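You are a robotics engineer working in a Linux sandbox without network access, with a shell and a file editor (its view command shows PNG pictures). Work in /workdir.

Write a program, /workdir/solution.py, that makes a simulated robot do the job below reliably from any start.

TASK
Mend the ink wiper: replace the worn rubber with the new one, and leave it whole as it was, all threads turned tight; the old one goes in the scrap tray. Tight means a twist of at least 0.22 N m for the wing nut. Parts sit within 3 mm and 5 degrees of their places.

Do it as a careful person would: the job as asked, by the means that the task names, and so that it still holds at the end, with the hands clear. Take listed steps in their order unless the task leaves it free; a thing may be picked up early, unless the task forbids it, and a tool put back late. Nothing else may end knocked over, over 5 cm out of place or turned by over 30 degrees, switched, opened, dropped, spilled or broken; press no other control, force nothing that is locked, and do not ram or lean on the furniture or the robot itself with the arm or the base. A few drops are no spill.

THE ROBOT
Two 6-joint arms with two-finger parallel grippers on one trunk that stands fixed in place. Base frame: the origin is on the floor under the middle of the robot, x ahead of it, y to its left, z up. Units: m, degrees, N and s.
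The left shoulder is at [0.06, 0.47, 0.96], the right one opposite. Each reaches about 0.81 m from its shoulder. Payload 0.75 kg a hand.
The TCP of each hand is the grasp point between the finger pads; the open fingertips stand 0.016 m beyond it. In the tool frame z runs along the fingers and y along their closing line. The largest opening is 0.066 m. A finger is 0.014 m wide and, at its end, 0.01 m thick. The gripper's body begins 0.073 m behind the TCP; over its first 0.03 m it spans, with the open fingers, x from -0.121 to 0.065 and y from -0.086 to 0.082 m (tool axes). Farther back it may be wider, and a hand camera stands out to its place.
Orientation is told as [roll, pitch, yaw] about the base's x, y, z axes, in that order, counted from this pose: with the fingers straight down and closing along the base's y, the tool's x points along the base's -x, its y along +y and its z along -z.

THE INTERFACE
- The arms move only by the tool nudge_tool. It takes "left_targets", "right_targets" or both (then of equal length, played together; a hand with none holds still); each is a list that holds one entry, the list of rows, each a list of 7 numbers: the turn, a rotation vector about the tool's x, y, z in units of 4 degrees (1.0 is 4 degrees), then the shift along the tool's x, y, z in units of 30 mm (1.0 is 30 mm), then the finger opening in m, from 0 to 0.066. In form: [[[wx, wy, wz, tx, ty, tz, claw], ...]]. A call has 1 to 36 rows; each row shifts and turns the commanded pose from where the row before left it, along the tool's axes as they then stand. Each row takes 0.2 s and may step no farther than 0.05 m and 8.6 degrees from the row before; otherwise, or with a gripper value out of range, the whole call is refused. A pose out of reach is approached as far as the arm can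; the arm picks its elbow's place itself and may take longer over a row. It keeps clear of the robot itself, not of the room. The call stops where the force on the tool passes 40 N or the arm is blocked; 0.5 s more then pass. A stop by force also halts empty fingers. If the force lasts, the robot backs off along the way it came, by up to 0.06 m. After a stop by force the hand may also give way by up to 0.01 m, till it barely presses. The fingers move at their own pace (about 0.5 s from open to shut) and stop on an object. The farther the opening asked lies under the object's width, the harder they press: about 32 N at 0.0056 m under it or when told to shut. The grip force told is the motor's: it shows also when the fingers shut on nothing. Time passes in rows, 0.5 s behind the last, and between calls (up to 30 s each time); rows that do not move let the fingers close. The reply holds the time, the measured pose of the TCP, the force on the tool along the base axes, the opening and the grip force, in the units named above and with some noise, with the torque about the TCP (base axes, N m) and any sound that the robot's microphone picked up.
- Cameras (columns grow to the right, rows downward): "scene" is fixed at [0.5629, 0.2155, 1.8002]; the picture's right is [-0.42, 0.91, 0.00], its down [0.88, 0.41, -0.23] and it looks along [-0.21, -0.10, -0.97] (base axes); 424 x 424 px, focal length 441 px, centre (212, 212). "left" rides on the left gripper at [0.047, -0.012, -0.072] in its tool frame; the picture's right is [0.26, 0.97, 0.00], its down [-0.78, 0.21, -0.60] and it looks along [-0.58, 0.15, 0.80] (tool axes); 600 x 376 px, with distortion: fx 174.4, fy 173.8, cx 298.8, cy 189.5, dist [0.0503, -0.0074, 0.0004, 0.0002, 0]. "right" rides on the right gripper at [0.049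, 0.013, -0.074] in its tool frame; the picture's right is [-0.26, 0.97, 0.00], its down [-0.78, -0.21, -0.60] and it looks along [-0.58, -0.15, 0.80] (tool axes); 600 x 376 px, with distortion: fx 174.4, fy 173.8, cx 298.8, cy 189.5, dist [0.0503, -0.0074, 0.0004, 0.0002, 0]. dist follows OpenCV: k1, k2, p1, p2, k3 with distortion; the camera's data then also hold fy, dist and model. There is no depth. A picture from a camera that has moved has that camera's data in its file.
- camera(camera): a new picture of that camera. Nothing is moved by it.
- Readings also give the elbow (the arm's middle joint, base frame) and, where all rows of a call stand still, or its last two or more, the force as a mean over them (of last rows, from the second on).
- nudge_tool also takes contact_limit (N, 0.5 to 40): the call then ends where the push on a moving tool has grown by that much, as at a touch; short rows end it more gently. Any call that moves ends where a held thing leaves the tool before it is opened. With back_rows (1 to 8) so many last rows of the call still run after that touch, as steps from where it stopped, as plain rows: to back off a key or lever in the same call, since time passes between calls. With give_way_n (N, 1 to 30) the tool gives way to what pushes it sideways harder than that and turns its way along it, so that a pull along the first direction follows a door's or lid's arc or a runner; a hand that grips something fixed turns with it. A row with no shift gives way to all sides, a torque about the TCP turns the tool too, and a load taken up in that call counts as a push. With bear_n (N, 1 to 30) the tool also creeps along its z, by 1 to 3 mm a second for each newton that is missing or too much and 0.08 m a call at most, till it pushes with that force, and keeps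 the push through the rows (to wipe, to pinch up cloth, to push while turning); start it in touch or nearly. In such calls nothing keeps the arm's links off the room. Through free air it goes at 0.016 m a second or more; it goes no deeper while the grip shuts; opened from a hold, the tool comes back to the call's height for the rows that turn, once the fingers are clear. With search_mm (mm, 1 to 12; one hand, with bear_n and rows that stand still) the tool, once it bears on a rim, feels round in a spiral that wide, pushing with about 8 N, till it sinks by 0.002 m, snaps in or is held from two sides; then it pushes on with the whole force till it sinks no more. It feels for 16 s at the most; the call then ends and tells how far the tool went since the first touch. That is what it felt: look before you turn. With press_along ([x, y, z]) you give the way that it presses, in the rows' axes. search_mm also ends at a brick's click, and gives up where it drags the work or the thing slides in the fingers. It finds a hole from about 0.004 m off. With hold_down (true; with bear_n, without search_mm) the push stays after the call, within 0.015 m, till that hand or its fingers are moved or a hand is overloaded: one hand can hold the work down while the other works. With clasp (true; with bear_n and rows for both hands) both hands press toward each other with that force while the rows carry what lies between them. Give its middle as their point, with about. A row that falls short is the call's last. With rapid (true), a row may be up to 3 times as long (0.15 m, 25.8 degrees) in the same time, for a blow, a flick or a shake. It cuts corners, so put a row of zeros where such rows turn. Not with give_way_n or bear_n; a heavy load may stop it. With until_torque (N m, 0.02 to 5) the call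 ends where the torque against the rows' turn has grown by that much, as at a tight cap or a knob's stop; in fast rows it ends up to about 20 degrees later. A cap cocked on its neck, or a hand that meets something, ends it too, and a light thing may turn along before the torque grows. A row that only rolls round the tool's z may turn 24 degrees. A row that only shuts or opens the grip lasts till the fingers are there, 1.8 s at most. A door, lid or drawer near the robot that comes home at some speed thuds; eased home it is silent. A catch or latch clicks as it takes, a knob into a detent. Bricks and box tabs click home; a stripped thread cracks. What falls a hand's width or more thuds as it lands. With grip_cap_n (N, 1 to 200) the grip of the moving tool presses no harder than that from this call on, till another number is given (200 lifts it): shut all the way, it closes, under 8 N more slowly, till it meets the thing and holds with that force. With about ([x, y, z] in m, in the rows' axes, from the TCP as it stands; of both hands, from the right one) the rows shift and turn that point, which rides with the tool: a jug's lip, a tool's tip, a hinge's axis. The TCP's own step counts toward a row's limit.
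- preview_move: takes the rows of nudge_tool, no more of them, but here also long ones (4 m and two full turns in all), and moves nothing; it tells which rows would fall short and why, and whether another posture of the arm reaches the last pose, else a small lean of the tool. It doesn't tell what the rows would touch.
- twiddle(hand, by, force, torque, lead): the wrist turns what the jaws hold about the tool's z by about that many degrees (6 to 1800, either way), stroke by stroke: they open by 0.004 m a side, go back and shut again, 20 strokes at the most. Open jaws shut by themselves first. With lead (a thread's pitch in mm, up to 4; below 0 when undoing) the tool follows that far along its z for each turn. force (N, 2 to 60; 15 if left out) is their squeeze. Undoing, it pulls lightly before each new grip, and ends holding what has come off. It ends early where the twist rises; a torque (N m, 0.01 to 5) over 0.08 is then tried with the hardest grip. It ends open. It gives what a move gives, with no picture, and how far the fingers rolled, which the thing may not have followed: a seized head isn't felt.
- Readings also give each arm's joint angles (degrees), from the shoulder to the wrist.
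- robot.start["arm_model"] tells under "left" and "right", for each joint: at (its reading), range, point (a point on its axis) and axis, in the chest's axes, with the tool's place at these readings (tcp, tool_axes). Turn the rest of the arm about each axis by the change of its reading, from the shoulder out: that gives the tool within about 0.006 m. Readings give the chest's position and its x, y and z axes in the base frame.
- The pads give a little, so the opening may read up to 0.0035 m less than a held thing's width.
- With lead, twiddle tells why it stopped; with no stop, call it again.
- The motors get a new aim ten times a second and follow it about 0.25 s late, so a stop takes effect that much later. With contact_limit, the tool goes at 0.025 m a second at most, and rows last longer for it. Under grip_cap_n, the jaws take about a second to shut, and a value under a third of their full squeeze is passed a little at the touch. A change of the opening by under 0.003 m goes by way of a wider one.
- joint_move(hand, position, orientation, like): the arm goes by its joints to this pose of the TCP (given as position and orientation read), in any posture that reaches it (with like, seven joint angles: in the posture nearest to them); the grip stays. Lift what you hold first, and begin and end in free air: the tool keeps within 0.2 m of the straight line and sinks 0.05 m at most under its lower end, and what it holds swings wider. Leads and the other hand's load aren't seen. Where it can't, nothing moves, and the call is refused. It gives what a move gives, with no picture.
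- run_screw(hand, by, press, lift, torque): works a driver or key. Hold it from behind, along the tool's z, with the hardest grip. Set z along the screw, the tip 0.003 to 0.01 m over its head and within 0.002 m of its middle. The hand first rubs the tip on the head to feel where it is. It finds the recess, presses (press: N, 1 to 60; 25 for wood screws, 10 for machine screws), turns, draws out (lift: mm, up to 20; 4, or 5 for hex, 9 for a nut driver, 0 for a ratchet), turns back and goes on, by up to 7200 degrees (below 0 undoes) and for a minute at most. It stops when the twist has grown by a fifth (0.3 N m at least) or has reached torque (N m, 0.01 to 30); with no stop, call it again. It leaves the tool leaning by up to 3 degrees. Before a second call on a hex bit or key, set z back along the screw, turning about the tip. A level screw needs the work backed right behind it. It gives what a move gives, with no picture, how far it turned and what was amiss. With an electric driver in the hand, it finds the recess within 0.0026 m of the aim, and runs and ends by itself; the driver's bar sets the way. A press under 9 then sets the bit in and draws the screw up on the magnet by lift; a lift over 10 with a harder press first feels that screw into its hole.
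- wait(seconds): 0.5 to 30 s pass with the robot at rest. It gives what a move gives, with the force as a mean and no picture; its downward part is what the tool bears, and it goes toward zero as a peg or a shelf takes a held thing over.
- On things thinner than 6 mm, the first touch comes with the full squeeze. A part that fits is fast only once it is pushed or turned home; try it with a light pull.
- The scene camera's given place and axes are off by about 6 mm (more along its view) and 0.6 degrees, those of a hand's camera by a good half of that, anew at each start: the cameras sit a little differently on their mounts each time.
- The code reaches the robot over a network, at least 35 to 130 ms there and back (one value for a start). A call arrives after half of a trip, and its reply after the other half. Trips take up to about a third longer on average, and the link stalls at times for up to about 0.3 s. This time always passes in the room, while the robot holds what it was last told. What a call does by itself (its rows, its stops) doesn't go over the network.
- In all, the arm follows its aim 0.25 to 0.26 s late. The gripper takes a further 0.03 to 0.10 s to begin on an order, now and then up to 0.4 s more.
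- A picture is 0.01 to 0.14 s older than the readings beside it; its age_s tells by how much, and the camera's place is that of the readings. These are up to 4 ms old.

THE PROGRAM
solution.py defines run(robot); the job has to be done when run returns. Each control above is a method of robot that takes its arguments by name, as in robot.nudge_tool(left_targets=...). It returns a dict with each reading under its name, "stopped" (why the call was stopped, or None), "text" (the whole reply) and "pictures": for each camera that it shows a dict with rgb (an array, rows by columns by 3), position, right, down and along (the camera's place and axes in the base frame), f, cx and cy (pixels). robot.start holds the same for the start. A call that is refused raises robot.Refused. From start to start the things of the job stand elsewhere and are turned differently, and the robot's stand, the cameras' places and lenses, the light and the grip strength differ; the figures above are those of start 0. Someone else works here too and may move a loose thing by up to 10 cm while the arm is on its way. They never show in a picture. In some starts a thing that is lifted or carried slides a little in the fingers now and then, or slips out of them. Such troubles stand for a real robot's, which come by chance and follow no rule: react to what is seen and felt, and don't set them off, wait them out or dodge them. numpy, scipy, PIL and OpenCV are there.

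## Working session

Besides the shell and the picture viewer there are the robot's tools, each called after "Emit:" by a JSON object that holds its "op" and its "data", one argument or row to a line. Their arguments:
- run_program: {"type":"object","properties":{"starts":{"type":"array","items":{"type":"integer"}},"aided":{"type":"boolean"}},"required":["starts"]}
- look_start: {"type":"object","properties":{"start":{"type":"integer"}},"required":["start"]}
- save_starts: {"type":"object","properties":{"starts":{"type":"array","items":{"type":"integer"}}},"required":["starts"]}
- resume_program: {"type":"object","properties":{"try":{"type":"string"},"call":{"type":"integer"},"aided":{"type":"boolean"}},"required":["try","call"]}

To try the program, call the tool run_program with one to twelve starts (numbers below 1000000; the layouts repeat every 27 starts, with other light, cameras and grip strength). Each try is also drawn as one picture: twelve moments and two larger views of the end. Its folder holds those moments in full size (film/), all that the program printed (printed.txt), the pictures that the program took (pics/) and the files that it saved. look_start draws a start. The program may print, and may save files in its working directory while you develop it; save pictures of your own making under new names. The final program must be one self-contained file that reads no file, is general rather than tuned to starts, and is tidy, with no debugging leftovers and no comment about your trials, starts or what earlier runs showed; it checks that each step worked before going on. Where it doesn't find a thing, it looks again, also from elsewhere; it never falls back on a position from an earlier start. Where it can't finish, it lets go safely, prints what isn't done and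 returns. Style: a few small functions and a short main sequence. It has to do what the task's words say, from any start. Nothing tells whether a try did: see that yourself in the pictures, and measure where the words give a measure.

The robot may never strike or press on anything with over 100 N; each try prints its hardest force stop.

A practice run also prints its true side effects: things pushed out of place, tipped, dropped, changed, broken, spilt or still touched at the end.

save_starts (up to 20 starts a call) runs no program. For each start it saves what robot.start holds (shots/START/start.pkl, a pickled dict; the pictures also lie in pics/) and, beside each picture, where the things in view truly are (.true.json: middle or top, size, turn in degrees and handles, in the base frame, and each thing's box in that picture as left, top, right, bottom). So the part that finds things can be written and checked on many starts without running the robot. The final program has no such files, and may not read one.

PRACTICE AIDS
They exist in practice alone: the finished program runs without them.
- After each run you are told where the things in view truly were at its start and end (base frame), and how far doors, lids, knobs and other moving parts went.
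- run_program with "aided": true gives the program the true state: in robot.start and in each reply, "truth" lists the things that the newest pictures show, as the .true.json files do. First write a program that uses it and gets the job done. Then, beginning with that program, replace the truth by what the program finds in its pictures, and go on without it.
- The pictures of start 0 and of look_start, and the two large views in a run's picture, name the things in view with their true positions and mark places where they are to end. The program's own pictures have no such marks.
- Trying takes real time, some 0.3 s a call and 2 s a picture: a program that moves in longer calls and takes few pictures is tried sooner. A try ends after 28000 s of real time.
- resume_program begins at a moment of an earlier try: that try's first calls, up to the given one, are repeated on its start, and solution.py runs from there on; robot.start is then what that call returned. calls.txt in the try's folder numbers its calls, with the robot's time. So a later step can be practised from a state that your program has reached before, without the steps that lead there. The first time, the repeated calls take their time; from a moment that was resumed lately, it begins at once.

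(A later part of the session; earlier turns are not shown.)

View /workdir/dev/a.png

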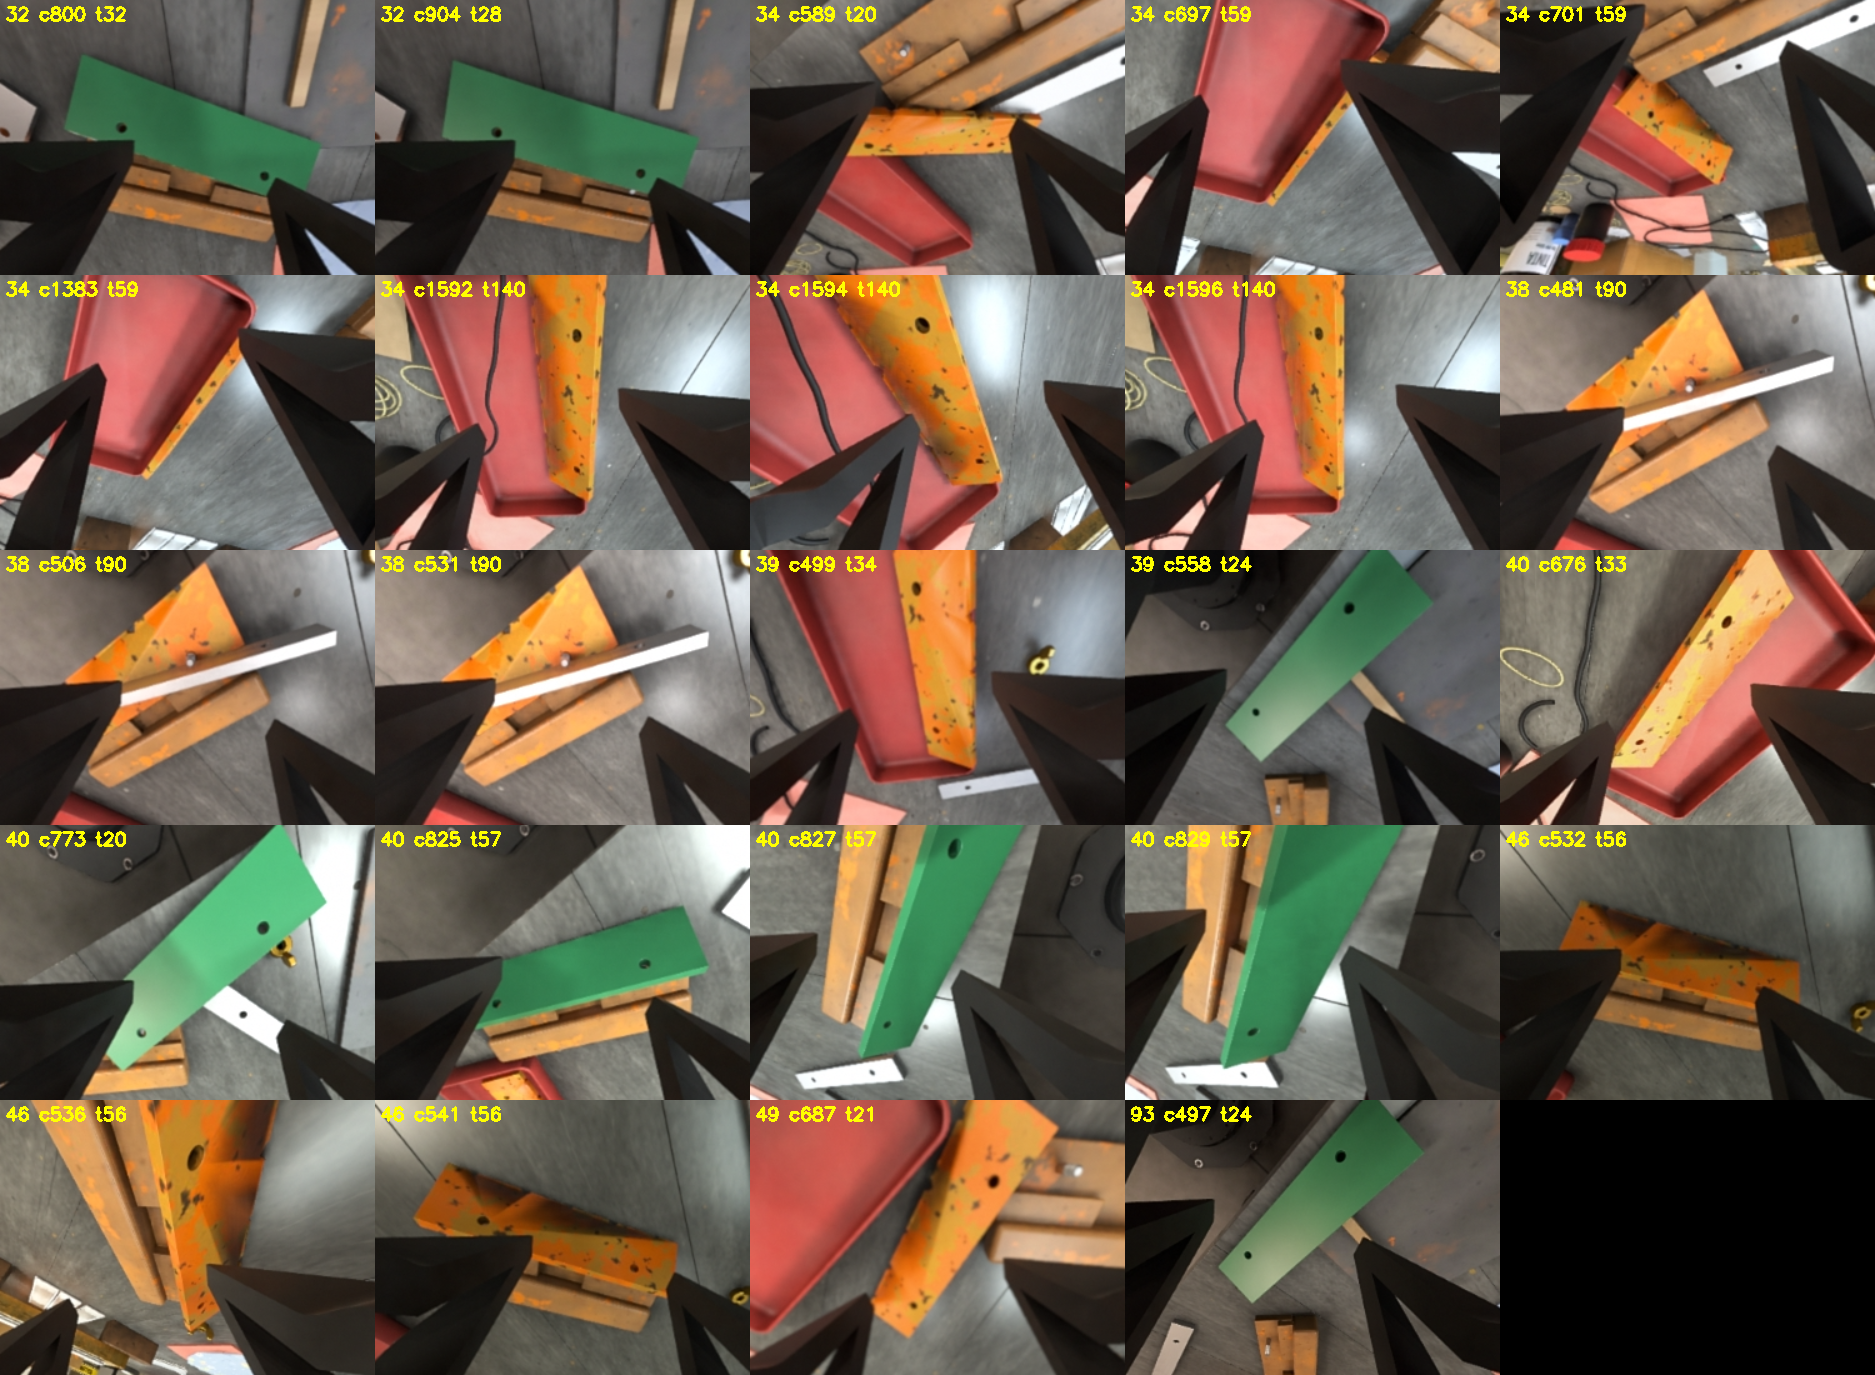

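```bash
cd /workdir/dev; wc -l p*.py; cat p1_base.py p2_vision.py
```

```text
   87 p1_base.py
  282 p2_vision.py
   57 p2b_fingers.py
   70 p2c_nut.py
  299 p3_arm.py
  227 p4_bench.py
  146 p5_plan.py
  233 p6_job.py
  144 p7_nuts.py
  138 p8_main.py
   60 plansim.py
 1743 total
"""Mend the ink wiper: nuts off, bar off, worn rubber to the tray, new rubber on, bar on, nuts tight."""
from collections import namedtuple
from itertools import product

import cv2
import numpy as np
from scipy.ndimage import map_coordinates
from scipy.spatial.transform import Rotation

# ---------------------------------------------------------------- frames


def frame(rot=np.eye(3), at=(0, 0, 0)):
    T = np.eye(4)
    T[:3, :3], T[:3, 3] = rot, at
    return T


def shift(x=0, y=0, z=0):
    return frame(at=(x, y, z))


def turn(axes, degrees):
    return frame(Rotation.from_euler(axes, degrees, degrees=True).as_matrix())


def twist(v):
    return frame(Rotation.from_rotvec(v[3:]).as_matrix(), v[:3])


def rotvec(T):
    return Rotation.from_matrix(T[:3, :3]).as_rotvec()


def inv(T):
    return frame(T[:3, :3].T, -T[:3, :3].T @ T[:3, 3])


def apply(T, points):
    return np.asarray(points) @ T[:3, :3].T + T[:3, 3]


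def unit(v):
    return v / np.maximum(np.linalg.norm(v, axis=-1, keepdims=True), 1e-12)


def heading(T):
    return np.degrees(np.arctan2(T[1, 0], T[0, 0]))


def gap(A, B):
    return np.linalg.norm(A[:3, 3] - B[:3, 3])


def angle(A, B):
    return np.degrees(np.linalg.norm(rotvec(inv(A) @ B)))


def near(A, B, distance, degrees):
    return gap(A, B) < distance and angle(A, B) < degrees


def wrap(degrees):
    return (degrees + 180) % 360 - 180


def flat(T, height):
    """The level pose at this height that lies under or over a pose."""
    return shift(*T[:2, 3], height) @ turn('z', heading(T))


def blend(A, B, part):
    return frame(A[:3, :3] @ Rotation.from_rotvec(part * rotvec(inv(A) @ B)).as_matrix(),
                 A[:3, 3] + part * (B[:3, 3] - A[:3, 3]))


DOWN = frame(np.diag([-1.0, 1.0, -1.0]))


class Trouble(Exception):
    """A step could not be done."""


class NoWay(Trouble):
    """There is no room or reach for a move."""


# ---------------------------------------------------------------- the parts, as boxes
# Each has x along its length, y toward the handle's grip, and its origin underneath, between the studs.

Box = namedtuple('Box', 'low high stuff radius hole', defaults=(0.0, 0.0))
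BENCH = 0.75
STUD, STUD_TOP = 0.055, 0.033
BED, THICK = 0.010, 0.008
SEATED, FREE, PITCH = 0.026, 0.032, 0.001  # a nut's height when tight and when off its thread
HANDLE = [Box((-.09, -.0135, 0), (.09, .031, BED), 'wood'),
          Box((-.09, .014, BED), (-.02, .031, .018), 'wood'),
          Box((.02, .014, BED), (.09, .031, .018), 'wood'),
          Box((-.09, .031, 0), (.09, .061, .028), 'wood', radius=.005),
          *(Box((x - .003, -.003, BED), (x + .003, .003, STUD_TOP), 'stud') for x in (-STUD, STUD))]
WORN = [Box((-.09, -.0365, 0), (.09, .0135, THICK), 'worn')]
NEW = [Box((-.09, -.0365, 0), (.09, .0135, THICK), 'new', hole=.0035)]
BAR = [Box((-.09, -.013, 0), (.09, .013, THICK), 'steel', hole=.0035)]
NUT = [Box((-.016, -.016, 0), (.016, .016, .02), 'nut')]
HELD_NUT = [Box((-.008, -.008, 0), (.008, .008, .01), 'nut'), Box((-.017, -.003, .004), (.017, .003, .021), 'nut')]
TRAY = [Box((-.115, -.055, 0), (.115, .055, .004), 'red'),
        *(Box((-.115, y - .002, 0), (.115, y + .002, .03), 'red') for y in (-.053, .053)),
        *(Box((x - .002, -.055, 0), (x + .002, .055, .03), 'red') for x in (-.113, .113))]
BOARD = [Box((-.11, -.08, 0), (.11, .08, .008), 'bench'),
         *(Box((x - .0055, -.053, .008), (x + .0055, .053, .018), 'ridge') for x in (-.076, .076))]
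RING = np.array([(np.cos(a), np.sin(a), 0) for a in np.arange(16) * np.pi / 8])
UNDRAWN = ('stud', 'nut')  # their boxes only hide what is behind them
# Rough colour of the top and of the sides.
COLOURS = {'bench': [(115, 112, 108)] * 2, 'wood': [(220, 155, 100), (120, 80, 45)],
           'worn': [(245, 150, 55), (140, 70, 20)], 'new': [(80, 165, 105), (40, 95, 58)],
           'steel': [(235, 230, 228), (115, 100, 90)], 'red': [(200, 80, 75), (130, 40, 40)],
           'ridge': [(240, 200, 150), (140, 100, 60)], 'stud': [(np.nan,) * 3] * 2, 'nut': [(200, np.nan, 40)] * 2}


def extent(box, degrees):
    """How wide and how high a box stands when it is tilted about its length."""
    return (np.abs(turn('x', degrees)[:3, :3]) @ np.subtract(box.high, box.low))[1:]


def placed(boxes, x=0, y=0, z=0):
    return [b._replace(low=np.add(b.low, (x, y, z)), high=np.add(b.high, (x, y, z))) for b in boxes]


# ---------------------------------------------------------------- pictures


class View:
    """A picture with its lens, and with the camera's place in the base frame."""

    def __init__(self, picture):
        self.rgb = picture['rgb'].astype(np.float32)
        self.focal = np.array([picture['f'], picture.get('fy', picture['f'])])
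        self.centre = np.array([picture['cx'], picture['cy']])
        self.dist = np.array(picture.get('dist', np.zeros(5)), float)
        axes = np.array([picture['right'], picture['down'], picture['along']]).T
        self.pose = frame(Rotation.from_matrix(axes).as_matrix(), picture['position'])
        self.clear = np.ones(self.rgb.shape[:2], np.float32)

    def pixels(self, points):
        """Where points of the base frame show."""
        p = apply(inv(self.pose), points)
        x, y = (p[..., i] / np.maximum(p[..., 2], 1e-3) for i in (0, 1))
        k1, k2, p1, p2, k3 = self.dist
        r = np.minimum(x * x + y * y, 6)
        g = 1 + r * (k1 + r * (k2 + r * k3))
        bent = [x * g + 2 * p1 * x * y + p2 * (r + 2 * x * x), y * g + p1 * (r + 2 * y * y) + 2 * p2 * x * y]
        return np.stack(bent, -1) * self.focal + self.centre

    def rays(self, pixels):
        lens = np.array([[self.focal[0], 0, self.centre[0]], [0, self.focal[1], self.centre[1]], [0, 0, 1]])
        flat = cv2.undistortPointsIter(np.asarray(pixels, float).reshape(-1, 1, 2), lens, self.dist,
                                       None, None, (cv2.TERM_CRITERIA_COUNT, 12, 0)).reshape(-1, 2)
        return unit(np.c_[flat, np.ones(len(flat))] @ self.pose[:3, :3].T)

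    def on_plane(self, pixels, plane):
        """Where these pixels lie on the x-y plane of a frame, in that frame."""
        eye, rays = apply(inv(plane), self.pose[:3, 3]), self.rays(pixels) @ plane[:3, :3]
        return eye - rays * (eye[2] / rays[:, 2:])

    def shows(self, pixels):
        return sample(self.clear, pixels) > .99


def sample(image, pixels):
    if image.ndim == 3:
        return np.stack([sample(image[..., c], pixels) for c in range(image.shape[2])], -1)
    return map_coordinates(image, [pixels[..., 1], pixels[..., 0]], order=1)


def cast(bodies, eye, rays):
    """The distance at which each ray meets a box of these (boxes, pose) pairs, and the colour there."""
    far = np.full(len(rays), np.inf)
    colour = np.tile(np.array(COLOURS['bench'][0], float), (len(rays), 1))
    for boxes, pose in bodies:
        start, ways = apply(inv(pose), eye), rays @ pose[:3, :3] + 1e-12
        for box in boxes:
            a = (np.add(box.low, .3 * box.radius) - start) / ways
            b = (np.subtract(box.high, .3 * box.radius) - start) / ways
            entry = np.minimum(a, b)
            near = entry.max(1)
            hit = (near > 0) & (near < np.maximum(a, b).min(1)) & (near < far)
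            far[hit] = near[hit]
            colour[hit] = np.array(COLOURS[box.stuff], float)[(entry.argmax(1)[hit] != 2).astype(int)]
            x, y, _ = (start + ways * near[:, None]).T
            colour[hit & (np.hypot(np.abs(x) - STUD, y) < box.hole)] = 40
    return far, colour


def box_edges(box, eye, spacing):
    """Points along the edges of a box that face the eye, each with its edge's direction."""
    corners = np.array([np.add(box.low, box.radius), np.subtract(box.high, box.radius)])
    faces = np.array([eye < corners[0], eye > corners[1]])
    for x in (-STUD, STUD) if box.hole else ():
        yield np.c_[RING * box.hole + (x, 0, box.high[2]), np.roll(RING, 4, 0)]
    for axis in range(3):
        i, j = (axis + 1) % 3, (axis + 2) % 3
        along = np.arange(corners[0, axis] + .002, corners[1, axis] - .0015, spacing / (1 if axis == 0 else 2))
        for a, b in ((0, 0), (0, 1), (1, 0), (1, 1)):
            seen = int(faces[a, i]) + int(faces[b, j])
            if seen == 0 or (seen == 2 and box.radius) or not len(along):
                continue
            points, way, out = np.zeros((len(along), 3)), np.eye(3)[axis], np.zeros(3)
            points[:, axis], points[:, i], points[:, j] = along, corners[a, i], corners[b, j]
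            out[i], out[j] = 2 * a - 1, 2 * b - 1
            side = unit(np.cross(way, points[0] - eye))
            yield np.c_[points + box.radius * side * np.sign(side @ out), np.tile(way, (len(along), 1))]


def across(view, points, ways):
    """The pixels of edge points, and the direction across each edge in the picture."""
    pixels = view.pixels(points)
    run = unit(view.pixels(points + 1e-4 * ways) - pixels)
    return pixels, np.c_[run[:, 1], -run[:, 0]]


def expected_edges(view, boxes, pose, others):
    """A body's visible edge points with their edges' directions, the change of colour across each, and its weight."""
    eye, bodies = view.pose[:3, 3], [(boxes, pose), *others]
    found = np.vstack([np.c_[e, np.full(len(e), box.radius)] for box in boxes if box.stuff not in UNDRAWN
                       for e in box_edges(box, apply(inv(pose), eye), .003)])
    points = apply(pose, found[:, :3])
    pixels, normals = across(view, points, found[:, 3:6] @ pose[:3, :3].T)
    distance = np.linalg.norm(points - eye, axis=1)
    free = cast(bodies, eye, unit(points - eye))[0] > distance - .002 - found[:, 6]
    free &= view.shows(pixels - 3 * normals) & view.shows(pixels + 3 * normals)
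    slack = (.5 * found[:, 6] * view.focal[0] / distance)[free, None]  # a rounded edge lies off its box's
    found, pixels, normals = found[free], pixels[free], normals[free]
    if not len(found):
        return found, normals, np.zeros((0, 3)), np.zeros(0)
    a, b, c, d = (cast(bodies, eye, view.rays(pixels + (k + np.sign(k) * slack) * normals))[1] for k in (-3, -1.2, 1.2, 3))
    keep = np.abs(c - b).sum(1) > 1
    alone = np.where(np.abs(a - b).sum(1) + np.abs(d - c).sum(1) < 1, 1, .4)
    return found[keep], normals[keep], (c - b)[keep], alone[keep]


def snap(view, pixels, normals, change, reach):
    """The offset from each pixel to the likeliest step of the expected kind, and whether there is one."""
    probe = change - .8 * change.mean(1, keepdims=True)
    probe /= (probe * change).sum(1, keepdims=True)
    steps = np.arange(-reach - 2, reach + 2.01, .5)
    profile = (sample(view.rgb, pixels[:, None] + normals[:, None] * steps[:, None]) * probe[:, None]).sum(2)
    rise, steps = profile[:, 4:] - profile[:, :-4], steps[2:-2]
    peak = (rise[:, 1:-1] >= rise[:, :-2]) & (rise[:, 1:-1] > rise[:, 2:])
    score = np.where(peak, rise[:, 1:-1] * np.exp(-.5 * (steps[1:-1] / reach) ** 2), 0)
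    n, k = np.arange(len(pixels)), score.argmax(1) + 1
    a, b, c = rise[n, k - 1], rise[n, k], rise[n, k + 1]
    offset = steps[k] + .25 * (a - c) / np.minimum(a - 2 * b + c, -1e-9)
    return offset, (score.max(1) > .12) & view.shows(pixels + normals * offset[:, None])


def settle(misses, scatter, weights, scale, x):
    """Robust least squares for a small twist x, kept near zero by its likely scatter."""
    for _ in range(4):
        miss = misses(x)
        slope = np.stack([(misses(x + d) - miss) / 1e-6 for d in 1e-6 * np.eye(len(x))], 1)
        w = weights / (1 + (miss / scale) ** 2) ** 2 / max(scale, 1) ** 2
        normal = slope.T @ (slope * w[:, None]) + np.diag(1 / np.square(scatter))
        x = x - np.linalg.solve(normal, slope.T @ (w * miss) + x / np.square(scatter))
    return x, misses(x)


Fit = namedtuple('Fit', 'pose share count')
# How far a body may be off its guess, along and about its axes; its height and tilt are known more or less well.
UNSURE, FAIR, SURE = ((.01, .01, z, tilt, tilt, .1) for z, tilt in ((.01, .1), (.003, .015), (.0006, .003)))
IN_GRIP = .006, .002, .003, .04, .1, .02


def fit_edges(view, boxes, guess, others, scatter):
    """Refine a body's pose by its edges; share tells how many were met, of those along it and across it alike."""
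    x = np.zeros(6)
    for reach in (8, 8, 6, 4, 3, 2, 2):
        edges, normals, change, alone = expected_edges(view, boxes, guess @ twist(x), others)
        points, lengthwise = edges[:, :3], edges[:, 3] == 1
        if len(points) < 12:
            return Fit(guess, 0, 0)
        pixels = view.pixels(apply(guess @ twist(x), points))
        offset, met = snap(view, pixels, normals, change, reach)
        pixels += normals * offset[:, None]
        x, miss = settle(lambda v: ((view.pixels(apply(guess @ twist(v), points)) - pixels) * normals).sum(1),
                         scatter, met * alone, reach / 2.5, x)
    good = met & (np.abs(miss) < 1)
    shares = [np.average(good[kind], weights=alone[kind]) if kind.sum() > 5 else .3 for kind in (lengthwise, ~lengthwise)]
    return Fit(guess @ twist(x), np.mean(shares), int(good.sum()))


def plan(view, plane, half, grain):
    """The picture as seen from straight above a plane (rows along its y), and where it is known."""
    x, y = np.meshgrid(*(np.arange(-h, h + grain / 2, grain) for h in np.broadcast_to(half, 2)))
    points = apply(plane, np.stack([x, y, 0 * x], -1))
    pixels = view.pixels(points)
    ahead = unit(points - view.pose[:3, 3]) @ view.pose[:3, 2] > .4
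    return sample(view.rgb, pixels), view.shows(pixels) & ahead


def kinds(rgb, known, grain):
    """Masks of the colours that matter, judged against the grey of the bench."""
    level = rgb.mean(-1)
    dull = known & (np.ptp(rgb, axis=-1) < .3 * level) & (level > 30) & (level < 200)
    grey = np.median(rgb[dull], 0) if dull.sum() > 30 else np.full(3, 110.)
    r, g, b = np.moveaxis(rgb * grey.mean() / grey, -1, 0)
    warm = (r - b > .2 * r + 8) & (g - b > .28 * (r - b)) & (r > .9 * g)
    ground = cv2.morphologyEx(r, cv2.MORPH_OPEN, np.ones((int(.011 / grain) * 2 + 1,) * 2))
    masks = {'ridge': (r > 1.2 * ground + 8) & (r > 1.05 * b) & (g > .72 * r) & (g < 1.05 * r),
             'wood': warm, 'worn': warm * np.where(b < .38 * r, 1, .6), 'new': g - np.maximum(r, .9 * b) > .14 * g + 4,
             'red': (r - b > .25 * r + 8) & ~warm & (r > 1.3 * g),
             'steel': (level > min(1.35 * grey.mean(), 225)) & (np.abs(r - b) < .2 * r + 8) & (g < 1.1 * r)}
    return {name: 1. * mask * known for name, mask in masks.items()}


def stencil(boxes, degrees, grain):
    """For each stuff, where a turned body shows it from above; 'rim' is a band around the body."""
    n = int(.125 / grain)
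    x, y = np.meshgrid(*[np.arange(-n, n + 1) * grain] * 2)
    p = np.stack([x, y], -1) @ turn('z', degrees)[:2, :2]
    tops, rim = {}, np.zeros(x.shape, bool)
    for box in sorted(boxes, key=lambda b: b.high[2]):
        outside = np.maximum(box.low[:2] - p, p - box.high[:2]).max(-1)
        tops = {stuff: mask & (outside > 0) for stuff, mask in tops.items()}
        tops[box.stuff] = tops.get(box.stuff, False) | (outside <= 0)
        rim |= outside < .01
    return tops, rim & ~np.any(list(tops.values()), 0)


def search(view, boxes, plane, reach, swing, grain=.002):
    """Slide and turn a body's outline over a plane to where the colours match; the pose and the match."""
    boxes = [b for b in boxes if b.stuff not in (*UNDRAWN, 'bench')]
    height = max(b.high[2] for b in boxes) - .002
    rgb, known = plan(view, plane @ shift(z=height), np.add(reach, int(.125 / grain) * grain), grain)
    masks, best = kinds(rgb, known, grain), (-1, None)
    coloured = np.max([masks[b.stuff] for b in boxes if b.stuff != 'steel'] or [masks['steel']], 0) == 1
    for degrees in np.arange(-swing, swing + .5, min(swing / 4, 4)):
        tops, rim = stencil(boxes, degrees, grain)
        layers = [(masks[stuff] - known * (masks[stuff] + masks['new'] == 0), top) for stuff, top in tops.items()]
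        layers.append((-1. * coloured, rim))
        score = sum(cv2.matchTemplate(a.astype(np.float32), b.astype(np.float32), cv2.TM_CCORR) for a, b in layers)
        row, column = np.unravel_index(score.argmax(), score.shape)
        x, y = (np.array([column, row]) - (np.array(score.shape[::-1]) - 1) / 2) * grain
        match = score.max() / sum(top.sum() for top in tops.values())
        if match > best[0]:
            best = match, plane @ shift(x, y) @ turn('z', degrees)
    return best[1], best[0]


def leaning(view, boxes, level):
    """Poses in which a strip that shows about at this level pose may stand on the bench and lean on something."""
    middle, eye = shift(*np.add(*boxes[0][:2]) / 2), view.pose[:3, 3]
    ray = (level @ middle)[:3, 3] - eye
    for tilt in (30, -30, 48, -48, 66, -66):
        height = BENCH + extent(boxes[0], tilt)[1] / 2
        plane = shift(*eye + ray * (height - eye[2]) / ray[2]) @ turn('xz', (tilt, heading(level))) @ inv(middle)
        pose = search(view, boxes, plane, .03, 4)[0]
        yield right_way_round(view, pose) if boxes is NEW else pose


def right_way_round(view, pose):
    """Of the two ways that a rubber may lie in its outline, the one that has its holes on the dark spots."""
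    level = cv2.GaussianBlur(view.rgb[..., 1], (0, 0), .7)
    patch = np.vstack([RING * r for r in (0, .002, .004, .006)])

    def darkness(way):
        around = [sample(level, view.pixels(apply(way, patch + (x, 0, THICK)))) + 1 for x in (-STUD, STUD)]
        return sum(1 - a.min() / np.median(a[-16:]) for a in around if a.min() > 1)

    return max(pose, pose @ shift(y=NEW[0].low[1] + NEW[0].high[1]) @ turn('z', 180), key=darkness)
```

```bash
cd /workdir/dev; cat p2b_fingers.py p2c_nut.py p3_arm.py
```

```text
# ---------------------------------------------------------------- the fingers in the hand's own pictures
# Points of one finger in the tool frame, in mm, with y counted from its pad.

FINGER_EDGES = [((-.8, 0, 16), (6.8, 0, 16), (0, 0, 1), 8),  # from, to, outward, samples
                ((-2.8, .2, 13.7), (-22.4, 5.5, -41.5), (-1, 0, 0), 24),
                ((8.4, 2.8, 13.8), (13.5, 13.9, -11.5), (1, 0, 0), 14)]
FINGER_HULLS = [[(-2.5, 0, 16.5), (8.5, 0, 16.5), (8.5, 2.5, 16.5), (14, 15, -11), (-23, 5, -42), (-23, 20, -42),
                 (15, 0, -30), (15, 20, -30)],
                [(x, y, z) for y in (14, 46) for x, z in ((5, -12), (14, -16), (18, -23), (19, -31), (-23, -45))],
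                [(x, y, z) for y in (0, 46) for x, z in ((15, -30), (-23, -42), (-23, -75), (15, -58))]]


def both_fingers(points, width):
    points = np.asarray(points) / 1000 + (0, .508 * width - .0001, 0)
    return points, points * (1, -1, 1)


def finger_edges(view, width):
    """Outline points of the fingers, their pixels, and the outward directions there (view in the tool frame)."""
    line = np.vstack([np.linspace(a, b, n) for a, b, _, n in FINGER_EDGES])
    ways = np.vstack([np.tile(np.subtract(b, a), (n, 1)) for a, b, _, n in FINGER_EDGES])
    outward = np.vstack([np.tile(out, (n, 1)) for _, _, out, n in FINGER_EDGES * 2])
    points = np.vstack(both_fingers(line, width))
    pixels, normals = across(view, points, unit(np.vstack([ways, ways * (1, -1, 1)])))
    sense = np.sign(((view.pixels(points + 1e-4 * outward) - pixels) * normals).sum(1, keepdims=True))
    return points, pixels, normals * sense


def find_mount(shots, told):
    """The camera's true pose on the hand, from (view, finger opening) pairs; and the share of edges met."""
    offsets = np.stack(np.meshgrid(*[np.arange(-.0135, .014, .0015)] * 3), -1).reshape(-1, 1, 3)
    score = 0
    for view, width in shots:
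        view.pose = told
        points, _, normals = finger_edges(view, width)
        level, pixels = np.log(cv2.GaussianBlur(view.rgb.max(2), (0, 0), 1.5) + 20), view.pixels(points - offsets)
        score += np.minimum(sample(level, pixels + 3 * normals) - sample(level, pixels - 3 * normals), .5).sum(1)
    guess, x = shift(*offsets[score.argmax(), 0]) @ told, np.zeros(6)
    for reach in (5, 4, 3, 2, 2):
        marks, met = [], []
        for view, width in shots:
            view.pose = guess @ twist(x)
            points, pixels, normals = finger_edges(view, width)
            offset, seen = snap(view, pixels, normals, np.full((len(points), 3), 70.), reach)
            pixels += normals * offset[:, None]
            marks.append((view, points, pixels, normals))
            met.extend(seen & (sample(view.rgb, pixels - 2.5 * normals).max(1) < 120))
        x, miss = settle(lambda v: np.concatenate([((w.pixels(apply(w.pose @ inv(guess @ twist(v)), p)) - q) * n).sum(1)
                                                   for w, p, q, n in marks]),
                         np.repeat([.004, .006], 3), 4. * np.array(met), reach / 4, x)
    return guess @ twist(x), np.mean(np.array(met) & (np.abs(miss) < .7))


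def mask_fingers(view, tool, width):
    for hull in FINGER_HULLS:
        for points in both_fingers(hull, width):
            cv2.fillConvexPoly(view.clear, cv2.convexHull(view.pixels(apply(tool, points)).round().astype(np.int32)), 0)
# ---------------------------------------------------------------- a wing nut, by its outline
# Its origin is under the hub, and its x runs along the wings.

WING = np.array([(r, y, z) for r, z in ((4, 4.5), (7, 8), (11, 20), (16, 18.7), (16, 12), (13.6, 7.7))
                 for y in (-1.5, 1.5)]) / 1000
NUT_HULLS = [np.vstack([RING * .0073 + (0, 0, z) for z in (.0016, .0092)]), WING, WING * (-1, 1, 1)]
NUT_HOLE = RING * .0024 + (0, 0, .008)


def grid(shape):
    return np.mgrid[:shape[0], :shape[1]][::-1].reshape(2, -1).T


def brass(view, pose, reach, others):
    """Around a place: the corner pixel, and +1 where brass shows, -1 where not, 0 where that cannot be told."""
    around = view.pixels(apply(pose, np.vstack([RING * (reach + .024) + (0, 0, z) for z in (-.004, .028)])))
    low = np.clip(around.min(0), 0, np.subtract(view.clear.shape[::-1], 8)).astype(int)
    high = np.clip(around.max(0), low + 8, view.clear.shape[::-1]).astype(int)
    window = np.s_[low[1]:high[1], low[0]:high[0]]
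    r, g, b = np.moveaxis(view.rgb[window], -1, 0)
    yellow = np.log((np.minimum(r, g) + 100) / (b + 100))
    behind = cast(others, view.pose[:3, 3], view.rays(grid(r.shape) + low))[1].reshape(*r.shape, 3)
    wood, orange = (cv2.dilate(1. * (behind[..., 0] > k * behind[..., 2]), np.ones((5, 5))) > 0 for k in (1.5, 4))
    plain, votes = (view.clear[window] > 0) & ~orange, np.zeros(r.shape, np.float32)
    peak = np.sort(yellow * plain, None)[-int(min(nut_area(view, pose), r.size) / 2)]
    for region, usual in ((plain & ~wood, 0), (plain & wood, .2)):
        ground = np.percentile(yellow[region], 40) if region.sum() > 200 else usual
        strength = (yellow[region] - ground) / np.clip(peak - ground, .16, .45)
        votes[region] = np.clip((strength - .5) / .3, np.where(g[region] > 245, -.3, -1), 1)
    size = int(.011 * view.focal[0] / gap(view.pose, pose)) * 2 + 1  # a patch that this disc fits into is no nut
    disc = cv2.getStructuringElement(cv2.MORPH_ELLIPSE, (size, size))
    votes[cv2.dilate(cv2.erode(np.uint8(votes > 0), disc, borderValue=0), disc, iterations=2) > 0] = -.3
    return low, votes


def nut_outline(view, pose, low, shape, zoom=1):
    image = np.zeros(shape, np.uint8)
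    for hull, ink in (*((h, 1) for h in NUT_HULLS), (NUT_HOLE, 0)):
        corners = ((view.pixels(apply(pose, hull)) - low + .5) * zoom - .5) * 16
        cv2.fillConvexPoly(image, cv2.convexHull(corners.round().astype(np.int32)), ink, shift=4)
    return image


def nut_area(view, pose):
    return max(nut_outline(view, pose, view.pixels(pose[:3, 3]) - 60, (484, 484), 4).sum() / 16, 2)


def fit_nut(view, guess, reach, swing, others, free=(0, 1, 5)):
    """Slide and turn a nut on its plane, then trim the free parts of its pose; share tells how well it matches."""
    low, votes = brass(view, guess, reach, others)
    spots = np.vstack([view.on_plane(grid(votes.shape) + low, guess), np.zeros(3)])
    spots = spots[np.hypot(*spots[:, :2].T) <= reach]
    pixels, (top, start) = view.pixels(apply(guess, spots)) - low, (-np.inf, guess)
    for degrees in np.arange(-swing, swing + 1, 10):
        outline = nut_outline(view, guess @ turn('z', degrees), view.pixels(guess[:3, 3]) - 60, (121, 121))
        score = sample(cv2.filter2D(votes, -1, outline.astype(np.float32), borderType=cv2.BORDER_CONSTANT), pixels)
        if score.max() > top:
            top, start = score.max(), guess @ shift(*spots[score.argmax()]) @ turn('z', degrees)
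    fine = cv2.resize(votes, None, fx=4, fy=4)

    def overlap(v):
        return (fine * nut_outline(view, start @ twist(v), low, fine.shape, 4)).sum() / 16

    x, steps = np.zeros(6), np.diag([.001] * 3 + [.08] * 3)[list(free)]
    top = overlap(x)
    for size in (2, 2, 1, 1, 1, .5, .5, .25, .25, .12, .12):
        for step in np.vstack([steps, -steps]) * size:
            if (value := overlap(x + step)) > top:
                top, x = value, x + step
    return Fit(start @ twist(x), top / nut_area(view, start @ twist(x)), top)
# ---------------------------------------------------------------- the arms

OPEN = .066
JOINTS = [0, 1, 3, 4, 5, 6]
NIMBLE = [0, 4, 5]  # the joints with little play: base, wrist pitch and roll
PLAY = np.radians([.1, .7, .3, .1, .2, .15])  # how far a command must lead each joint before it moves
STIFFNESS = np.array([43, 265, 227, 10, 37, 10])  # N m per radian
HANG = np.array([0, 10.5, 5.5, 0, 0, 0])  # each joint hangs under its command as if the tool bore so many N
WRIST, TIP = .2, .016  # from the wrist to the TCP, and on to the fingertips
SPAN, REACH = .606, .59  # from the shoulder to the wrist: stretched out, and as far as is used
ROLL = 166
KEEP_OUT = ((.09, .255), (WRIST, .232))  # for the hand's body and the wrist: how far behind the TCP, and the least x
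FRICTION, TOUCH = 3, 7.5  # N: what the joints' friction reads as, and the reading that means a touch
CRUISE = BENCH + .085


class Arm:
    """One arm with its camera: kinematics, latest readings, and moves that take up the play of the joints."""

    def __init__(self, robot, side):
        self.robot, self.side = robot, side
        model = robot.start['arm_model'][side]
        chest = frame(np.transpose(robot.start['chest axes']), robot.start['chest position'])
        self.tool = chest @ frame(Rotation.from_matrix(np.transpose(model['tool_axes'])).as_matrix(), model['tcp'])
        axes = unit(np.array(model['axis'])[JOINTS] @ chest[:3, :3].T)
        self.signs = np.where([1, 0, 0, 0, 0, 1], np.sign(axes[:, 2]), 1)  # base and roll count anticlockwise
        self.axes, self.zero = axes * self.signs[:, None], np.radians(model['at'])[JOINTS] * self.signs
        self.points = apply(chest, np.array(model['point'])[JOINTS])
        self.axes[5], self.points[5] = -self.tool[:3, 2], self.tool[:3, 3]  # so that its rows are pure rolls
        self.shoulder = self.points[1]
        self.skew, self.offset = np.eye(3), np.zeros(3)  # from the pose as read to the true one
        self.bias = np.zeros(6)  # how much more each joint has lately been found to hang
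        self.opening, self.adrift = OPEN, True
        self.held, self.hold = None, None  # what the fingers hold, and its pose in the tool frame
        self.snags = []  # poses at which the present step has gone wrong
        self.note(robot.start)
        self.command = self.q + self.sag(self.q)
        self.mount = inv(self.pose) @ View(robot.start['pictures'][side]).pose

    def forward(self, q):
        """The tool's pose as read at these joint angles, and its Jacobian."""
        T, lines = np.eye(4), []
        for point, axis, change in zip(self.points, self.axes, q - self.zero):
            lines.append((apply(T, point), T[:3, :3] @ axis))
            T = T @ shift(*point) @ twist(np.r_[0, 0, 0, axis * change]) @ shift(*-point)
        T = T @ self.tool
        points, axes = np.swapaxes(lines, 0, 1)
        return T, np.c_[np.cross(axes, T[:3, 3] - points), axes].T

    def solve(self, pose, q):
        """The joint angles for a true pose, found from q on."""
        read = frame(self.skew.T @ pose[:3, :3], pose[:3, 3] - self.offset)
        for _ in range(40):
            T, jacobian = self.forward(q)
            miss = np.r_[read[:3, 3] - T[:3, 3], rotvec(read @ inv(T))]
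            if np.abs(miss).max() < 1e-5:
                return q
            step = np.linalg.solve(jacobian.T @ jacobian + 1e-6 * np.eye(6), jacobian.T @ miss)
            q = q + step * min(1, .3 / np.abs(step).max())
        raise Trouble(f'the {self.side} arm cannot reach {pose[:3, 3].round(2)}')

    def wrist(self, poses):
        """From the shoulder to the wrist, for true poses of the tool."""
        return poses[..., :3, 3] - self.offset - WRIST * poses[..., :3, 2] @ self.skew - self.shoulder

    def forearm(self, poses):
        """The forearm's direction in the tool's axes, and the distance from the shoulder to the wrist."""
        wrist = self.wrist(poses)
        length = np.linalg.norm(wrist, axis=-1, keepdims=True)
        dip = np.arccos(np.minimum(length / SPAN, 1)) - np.arcsin(wrist[..., 2:] / length)
        way = np.concatenate([unit(wrist[..., :2]) * np.cos(dip), -np.sin(dip)], -1) @ self.skew.T
        return (way[..., None] * poses[..., :3, :3]).sum(-2), length[..., 0]

    def roll_for(self, poses):
        """About what the last joint reads at these poses; at 0 the camera is on the shoulder's side."""
        way = self.forearm(poses)[0]
        return np.degrees(np.arctan2(-way[..., 1], -way[..., 0]))

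    def rolled(self, pose, roll):
        return pose @ turn('z', self.roll_for(pose) - roll)

    def room(self, poses):
        """How much nearer to the robot's trunk the hand could come."""
        x, lean = poses[..., 0, 3] - self.offset[0], poses[..., :3, 2] @ self.skew[:, 0]
        return np.min([x - behind * lean - least for behind, least in KEEP_OUT], 0)

    def effort(self, poses):
        """0 at poses where the arm works with ease, more near its limits, and infinite where it should not go."""
        (way, length), roll, room = self.forearm(shift(z=.03) @ poses), np.abs(self.roll_for(poses)), self.room(poses)
        effort = np.maximum(length - .56, 0) * 40 + np.maximum(roll - 130, 0) / 60 + np.maximum(.03 - room, 0) * 40
        for snag in self.snags:
            distance = np.linalg.norm(poses[..., :2, 3] - snag[:2, 3], axis=-1)
            effort = effort + .3 * (distance < .05) + ((distance < .012) & (poses[..., :3, 0] @ snag[:3, 0] > .97))
        return np.where((length < REACH) & (way[..., 2] < .94) & (roll < ROLL) & (room > 0), effort, np.inf)

    def toward(self, pose, height):
        """The pose at this height over another, drawn in or out as far as the arm's reach asks."""
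        pose = shift(max(-self.room(pose), 0), 0, height - pose[2, 3]) @ pose
        wrist = self.wrist(pose)
        excess = np.linalg.norm(wrist[:2]) - np.sqrt((REACH + .006) ** 2 - wrist[2] ** 2)
        return shift(*-unit(wrist[:2]) * max(excess, 0)) @ pose

    @property
    def aside(self):
        return shift(.26, .52 * np.sign(self.shoulder[1]), 1.02) @ turn('z', 20 * np.sign(self.shoulder[1])) @ DOWN

    @property
    def stowed(self):
        return gap(self.pose, self.aside) < .05

    @property
    def pose(self):
        return frame(self.skew @ self.read[:3, :3], self.read[:3, 3] + self.offset)

    @property
    def load(self):
        return self.held.weight if self.held else 0

    @property
    def push(self):
        return self.reply[self.side + '_wrist_force'][2] + self.load

    @property
    def roll(self):
        return np.degrees(self.q[5])

    def anchor(self, seen, known):
        """Correct the readings so that a thing seen at one pose comes to lie at the other."""
        true = known @ inv(seen) @ self.pose
        self.skew, self.offset = true[:3, :3] @ self.read[:3, :3].T, true[:3, 3] - self.read[:3, 3]

    def level(self, seen):
        """Correct the readings' tilt and height by a thing that lies flat on the bench, and give its pose by them."""
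        tool, tilt = shift(*self.pose[:3, 3]), frame((flat(seen, 0) @ inv(seen))[:3, :3])
        known = flat(tool @ tilt @ inv(tool) @ seen, BENCH)
        self.anchor(seen, known)
        return known

    def sag(self, q, push=0):
        """How far the command must lead the joints to carry the arm and its load, and to push down with this force."""
        return self.forward(q)[1][2] * (HANG + self.load - push) / STIFFNESS + self.bias

    def note(self, reply):
        self.reply, side = reply, self.side
        self.read = shift(*reply[side + '_position']) @ turn('xyz', reply[side + '_orientation']) @ DOWN
        self.width = reply[side + '_width']
        self.q = self.solve(self.pose, np.radians(reply[side + '_joint angles'])[JOINTS] * self.signs)

    def split(self, start, end):
        """The commands from one to another, in as few steps as the rows allow."""
        A, B, change = self.forward(start)[0], self.forward(end)[0], np.degrees(np.abs(end - start))
        count = max(gap(A, B) / .048, max(angle(A, B), change[5]) / (8.2 if change[:5].any() else 23))
        return np.linspace(start, end, int(count) + 2)[1:]

    def send(self, commands, opening=None, **options):
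        """Play a chain of joint commands; tell whether a torque limit ended it."""
        self.opening = self.opening if opening is None else opening
        commands = np.array(commands)
        commands[:, 5] = np.clip(commands[:, 5], -3, 3)
        commands = np.vstack([self.split(a, b) for a, b in zip([self.command, *commands], commands)])
        aims = [self.forward(q)[0] for q in [self.command, *commands]]
        steps = [inv(a) @ b for a, b in zip(aims, aims[1:])]
        rows = [[*(np.degrees(rotvec(s)) / 4).tolist(), *(s[:3, 3] / .03).tolist(), float(self.opening)] for s in steps]
        before = self.q
        for first in range(0, len(rows), 36):
            self.note(self.robot.nudge_tool(**{self.side + '_targets': [rows[first:first + 36]]}, **options))
            self.command = commands[first:first + 36][-1]
            if stopped := self.reply['stopped']:
                self.command, self.adrift = self.q, True
                if 'until_torque' not in options:
                    raise Trouble(f'the {self.side} arm was stopped: {stopped}')
                return True
        if self.push < (FRICTION + TOUCH) / 2 and (not self.held.mounted if self.held else self.opening):
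            self.learn(before, commands)
        return False

    def learn(self, q, commands):
        """Compare where a free move from q should have left the joints with where it has."""
        for aim in commands - self.sag(self.q):
            q = np.clip(q, aim - PLAY, aim + PLAY)
        self.bias[1:3] = np.clip(self.bias + .3 * np.clip(q - self.q, -.017, .017), -.02, .02)[1:3]

    def stow(self):
        """Go aside, and there set the command outright: at the start and after a stop it is only roughly known."""
        if self.pose[2, 3] < CRUISE + .02:
            self.go(self.toward(self.pose, CRUISE + .04), pace=.02)
        self.go(self.aside, pace=.04)
        command = self.solve(self.aside, self.q)
        read = self.forward(command)[0]
        rpy = Rotation.from_matrix((read @ inv(DOWN))[:3, :3]).as_euler('xyz', degrees=True)
        self.note(self.robot.joint_move(hand=self.side, position=read[:3, 3].tolist(), orientation=rpy.tolist(),
                                        like=self.reply[self.side + '_joint angles']))
        self.command, self.adrift, self.bias = command, False, np.zeros(6)

    def go(self, target, opening=None, pace=.03):
        """Move in a straight line, rolling the wrist the way that its range allows."""
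        first = self.pose
        roll = self.roll + wrap(self.roll_for(first) - self.roll) - self.roll_for(target)
        last = target @ turn('z', -roll)
        count = int(max(gap(first, last) / pace, angle(first, last) / 6, (angle(first, last) + abs(roll)) / 7.5)) + 1
        q, lead, commands = self.q, np.clip(self.command - self.q - self.sag(self.q), -PLAY, PLAY), []
        for part in np.arange(1, count + 1) / count:
            before, q = q, self.solve(blend(first, last, part) @ turn('z', part * roll), q)
            q[5] = np.clip(q[5], -3, 3)
            lead = np.clip(lead + 4 * (q - before), -PLAY, PLAY)
            commands.append(q + lead + self.sag(q))
        self.send([(self.command + commands[0]) / 2, *commands, commands[-1]], opening)

    def travel(self, target, opening=None, height=CRUISE):
        """Go to a pose by way of a height that clears everything on the bench."""
        if gap(self.pose, shift(*target[:2, 3], self.pose[2, 3])) > .01 or angle(self.pose, target) > 10:
            if self.pose[2, 3] < height - .008:
                self.go(self.toward(self.pose, height), pace=.02)
            if target[2, 3] < height - .008:
                self.go(self.toward(target, height), opening)
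        self.go(target, opening)

    def aim(self, goal):
        """The tool's pose that puts what it holds at a level goal, leaning as it does now."""
        held = self.pose @ self.hold
        return goal @ inv(flat(held, held[2, 3])) @ self.pose

    def miss(self, target):
        """How far the tool is off a pose, in x, y and heading."""
        return np.r_[target[:2, 3] - self.pose[:2, 3], rotvec(target @ inv(self.pose))[2]]

    def steer(self, target, rise=0):
        """One small step: the stiff joints make the rise, and the nimble ones bring the tool over the target."""
        jacobian, sag = self.forward(self.q)[1], self.sag(self.q)
        step = np.linalg.solve(jacobian, [0, 0, rise, 0, 0, 0])
        step[NIMBLE] += np.linalg.solve(jacobian[np.ix_([0, 1, 5], NIMBLE)], self.miss(target))
        way = np.where(step < 0, -1, 1)
        lead = (self.command - self.q - sag) * way
        lead = np.where(np.isin(range(6), NIMBLE), np.clip(lead, -2 * PLAY, 2 * PLAY), lead if rise else 0)
        lead = np.maximum(lead, np.minimum(lead + 5 * np.abs(step), PLAY))
        self.send([self.q + step + lead * way + sag])

    def centre(self, target, within=.0004):
        for _ in range(4):
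            if (np.abs(self.miss(target)) < (within, within, 15 * within)).all():
                break
            self.steer(target)

    def creep(self, target, pace=.003):
        """Rise or sink to a pose in small steps; tell whether the tool came down on something before it."""
        way, lost = np.sign(target[2, 3] - self.pose[2, 3]), 0
        while (left := (target[2, 3] - self.pose[2, 3]) * way) > .0007:
            before, step = self.pose[2, 3], np.clip(left, .0015, pace)
            self.steer(target, step * way)
            lost = max(0, lost + step - 1.5 * (self.pose[2, 3] - before) * way)
            if way < 0 and self.push > (TOUCH if lost > .002 else TOUCH + FRICTION):
                return True
            if lost > .02:
                raise Trouble(f'something holds the {self.side} hand back')
        return False

    def alight(self, target, within=.0004):
        """Get to a pose closely from just over it; tell whether the tool was held up well short of it."""
        for _ in range(3):
            if abs(target[2, 3] - self.pose[2, 3]) > .0015 and self.creep(target):
                return self.pose[2, 3] > target[2, 3] + .004
            self.centre(target, within)
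        return False

    def press(self, force):
        """Press down with this force from where the tool stands, or with none let it rest there."""
        self.send([self.q + self.sag(self.q, force and force + FRICTION)] * (2 if force else 1))

    def grip(self, opening):
        """Take all push off the tool, then shut or open the fingers."""
        self.held = None
        self.press(0)
        self.send([self.command], opening)

    def spin(self, roll, opening, pace=22, **options):
        """Set the fingers, then roll the last joint to this angle; tell whether a torque limit ended that."""
        rolls = np.linspace(self.command[5], np.radians(roll), int(abs(roll - self.roll) / (pace - 1)) + 2)
        return self.send([np.r_[self.command[:5], r] for r in rolls], opening, **options)

    def face(self, target, opening):
        """Roll the last joint till the tool is turned like this pose."""
        self.spin(self.roll + self.roll_for(target) - self.roll_for(self.pose), opening)

    def look(self):
        view = View(self.robot.camera(camera=self.side)['pictures'][self.side])
        view.pose = self.pose @ self.mount
        mask_fingers(view, self.pose, self.width)
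        return view

    def calibrate(self):
        """Find where the camera sits, by the fingers at three openings."""
        shots = []
        for opening in (.025, .045, OPEN):
            self.send([self.command] * 2, opening)
            shots.append((self.look(), self.width))
            shots[-1][0].clear[:] = 1
        mount, share = find_mount(shots, self.mount)
        if share > .6:
            self.mount = mount
```

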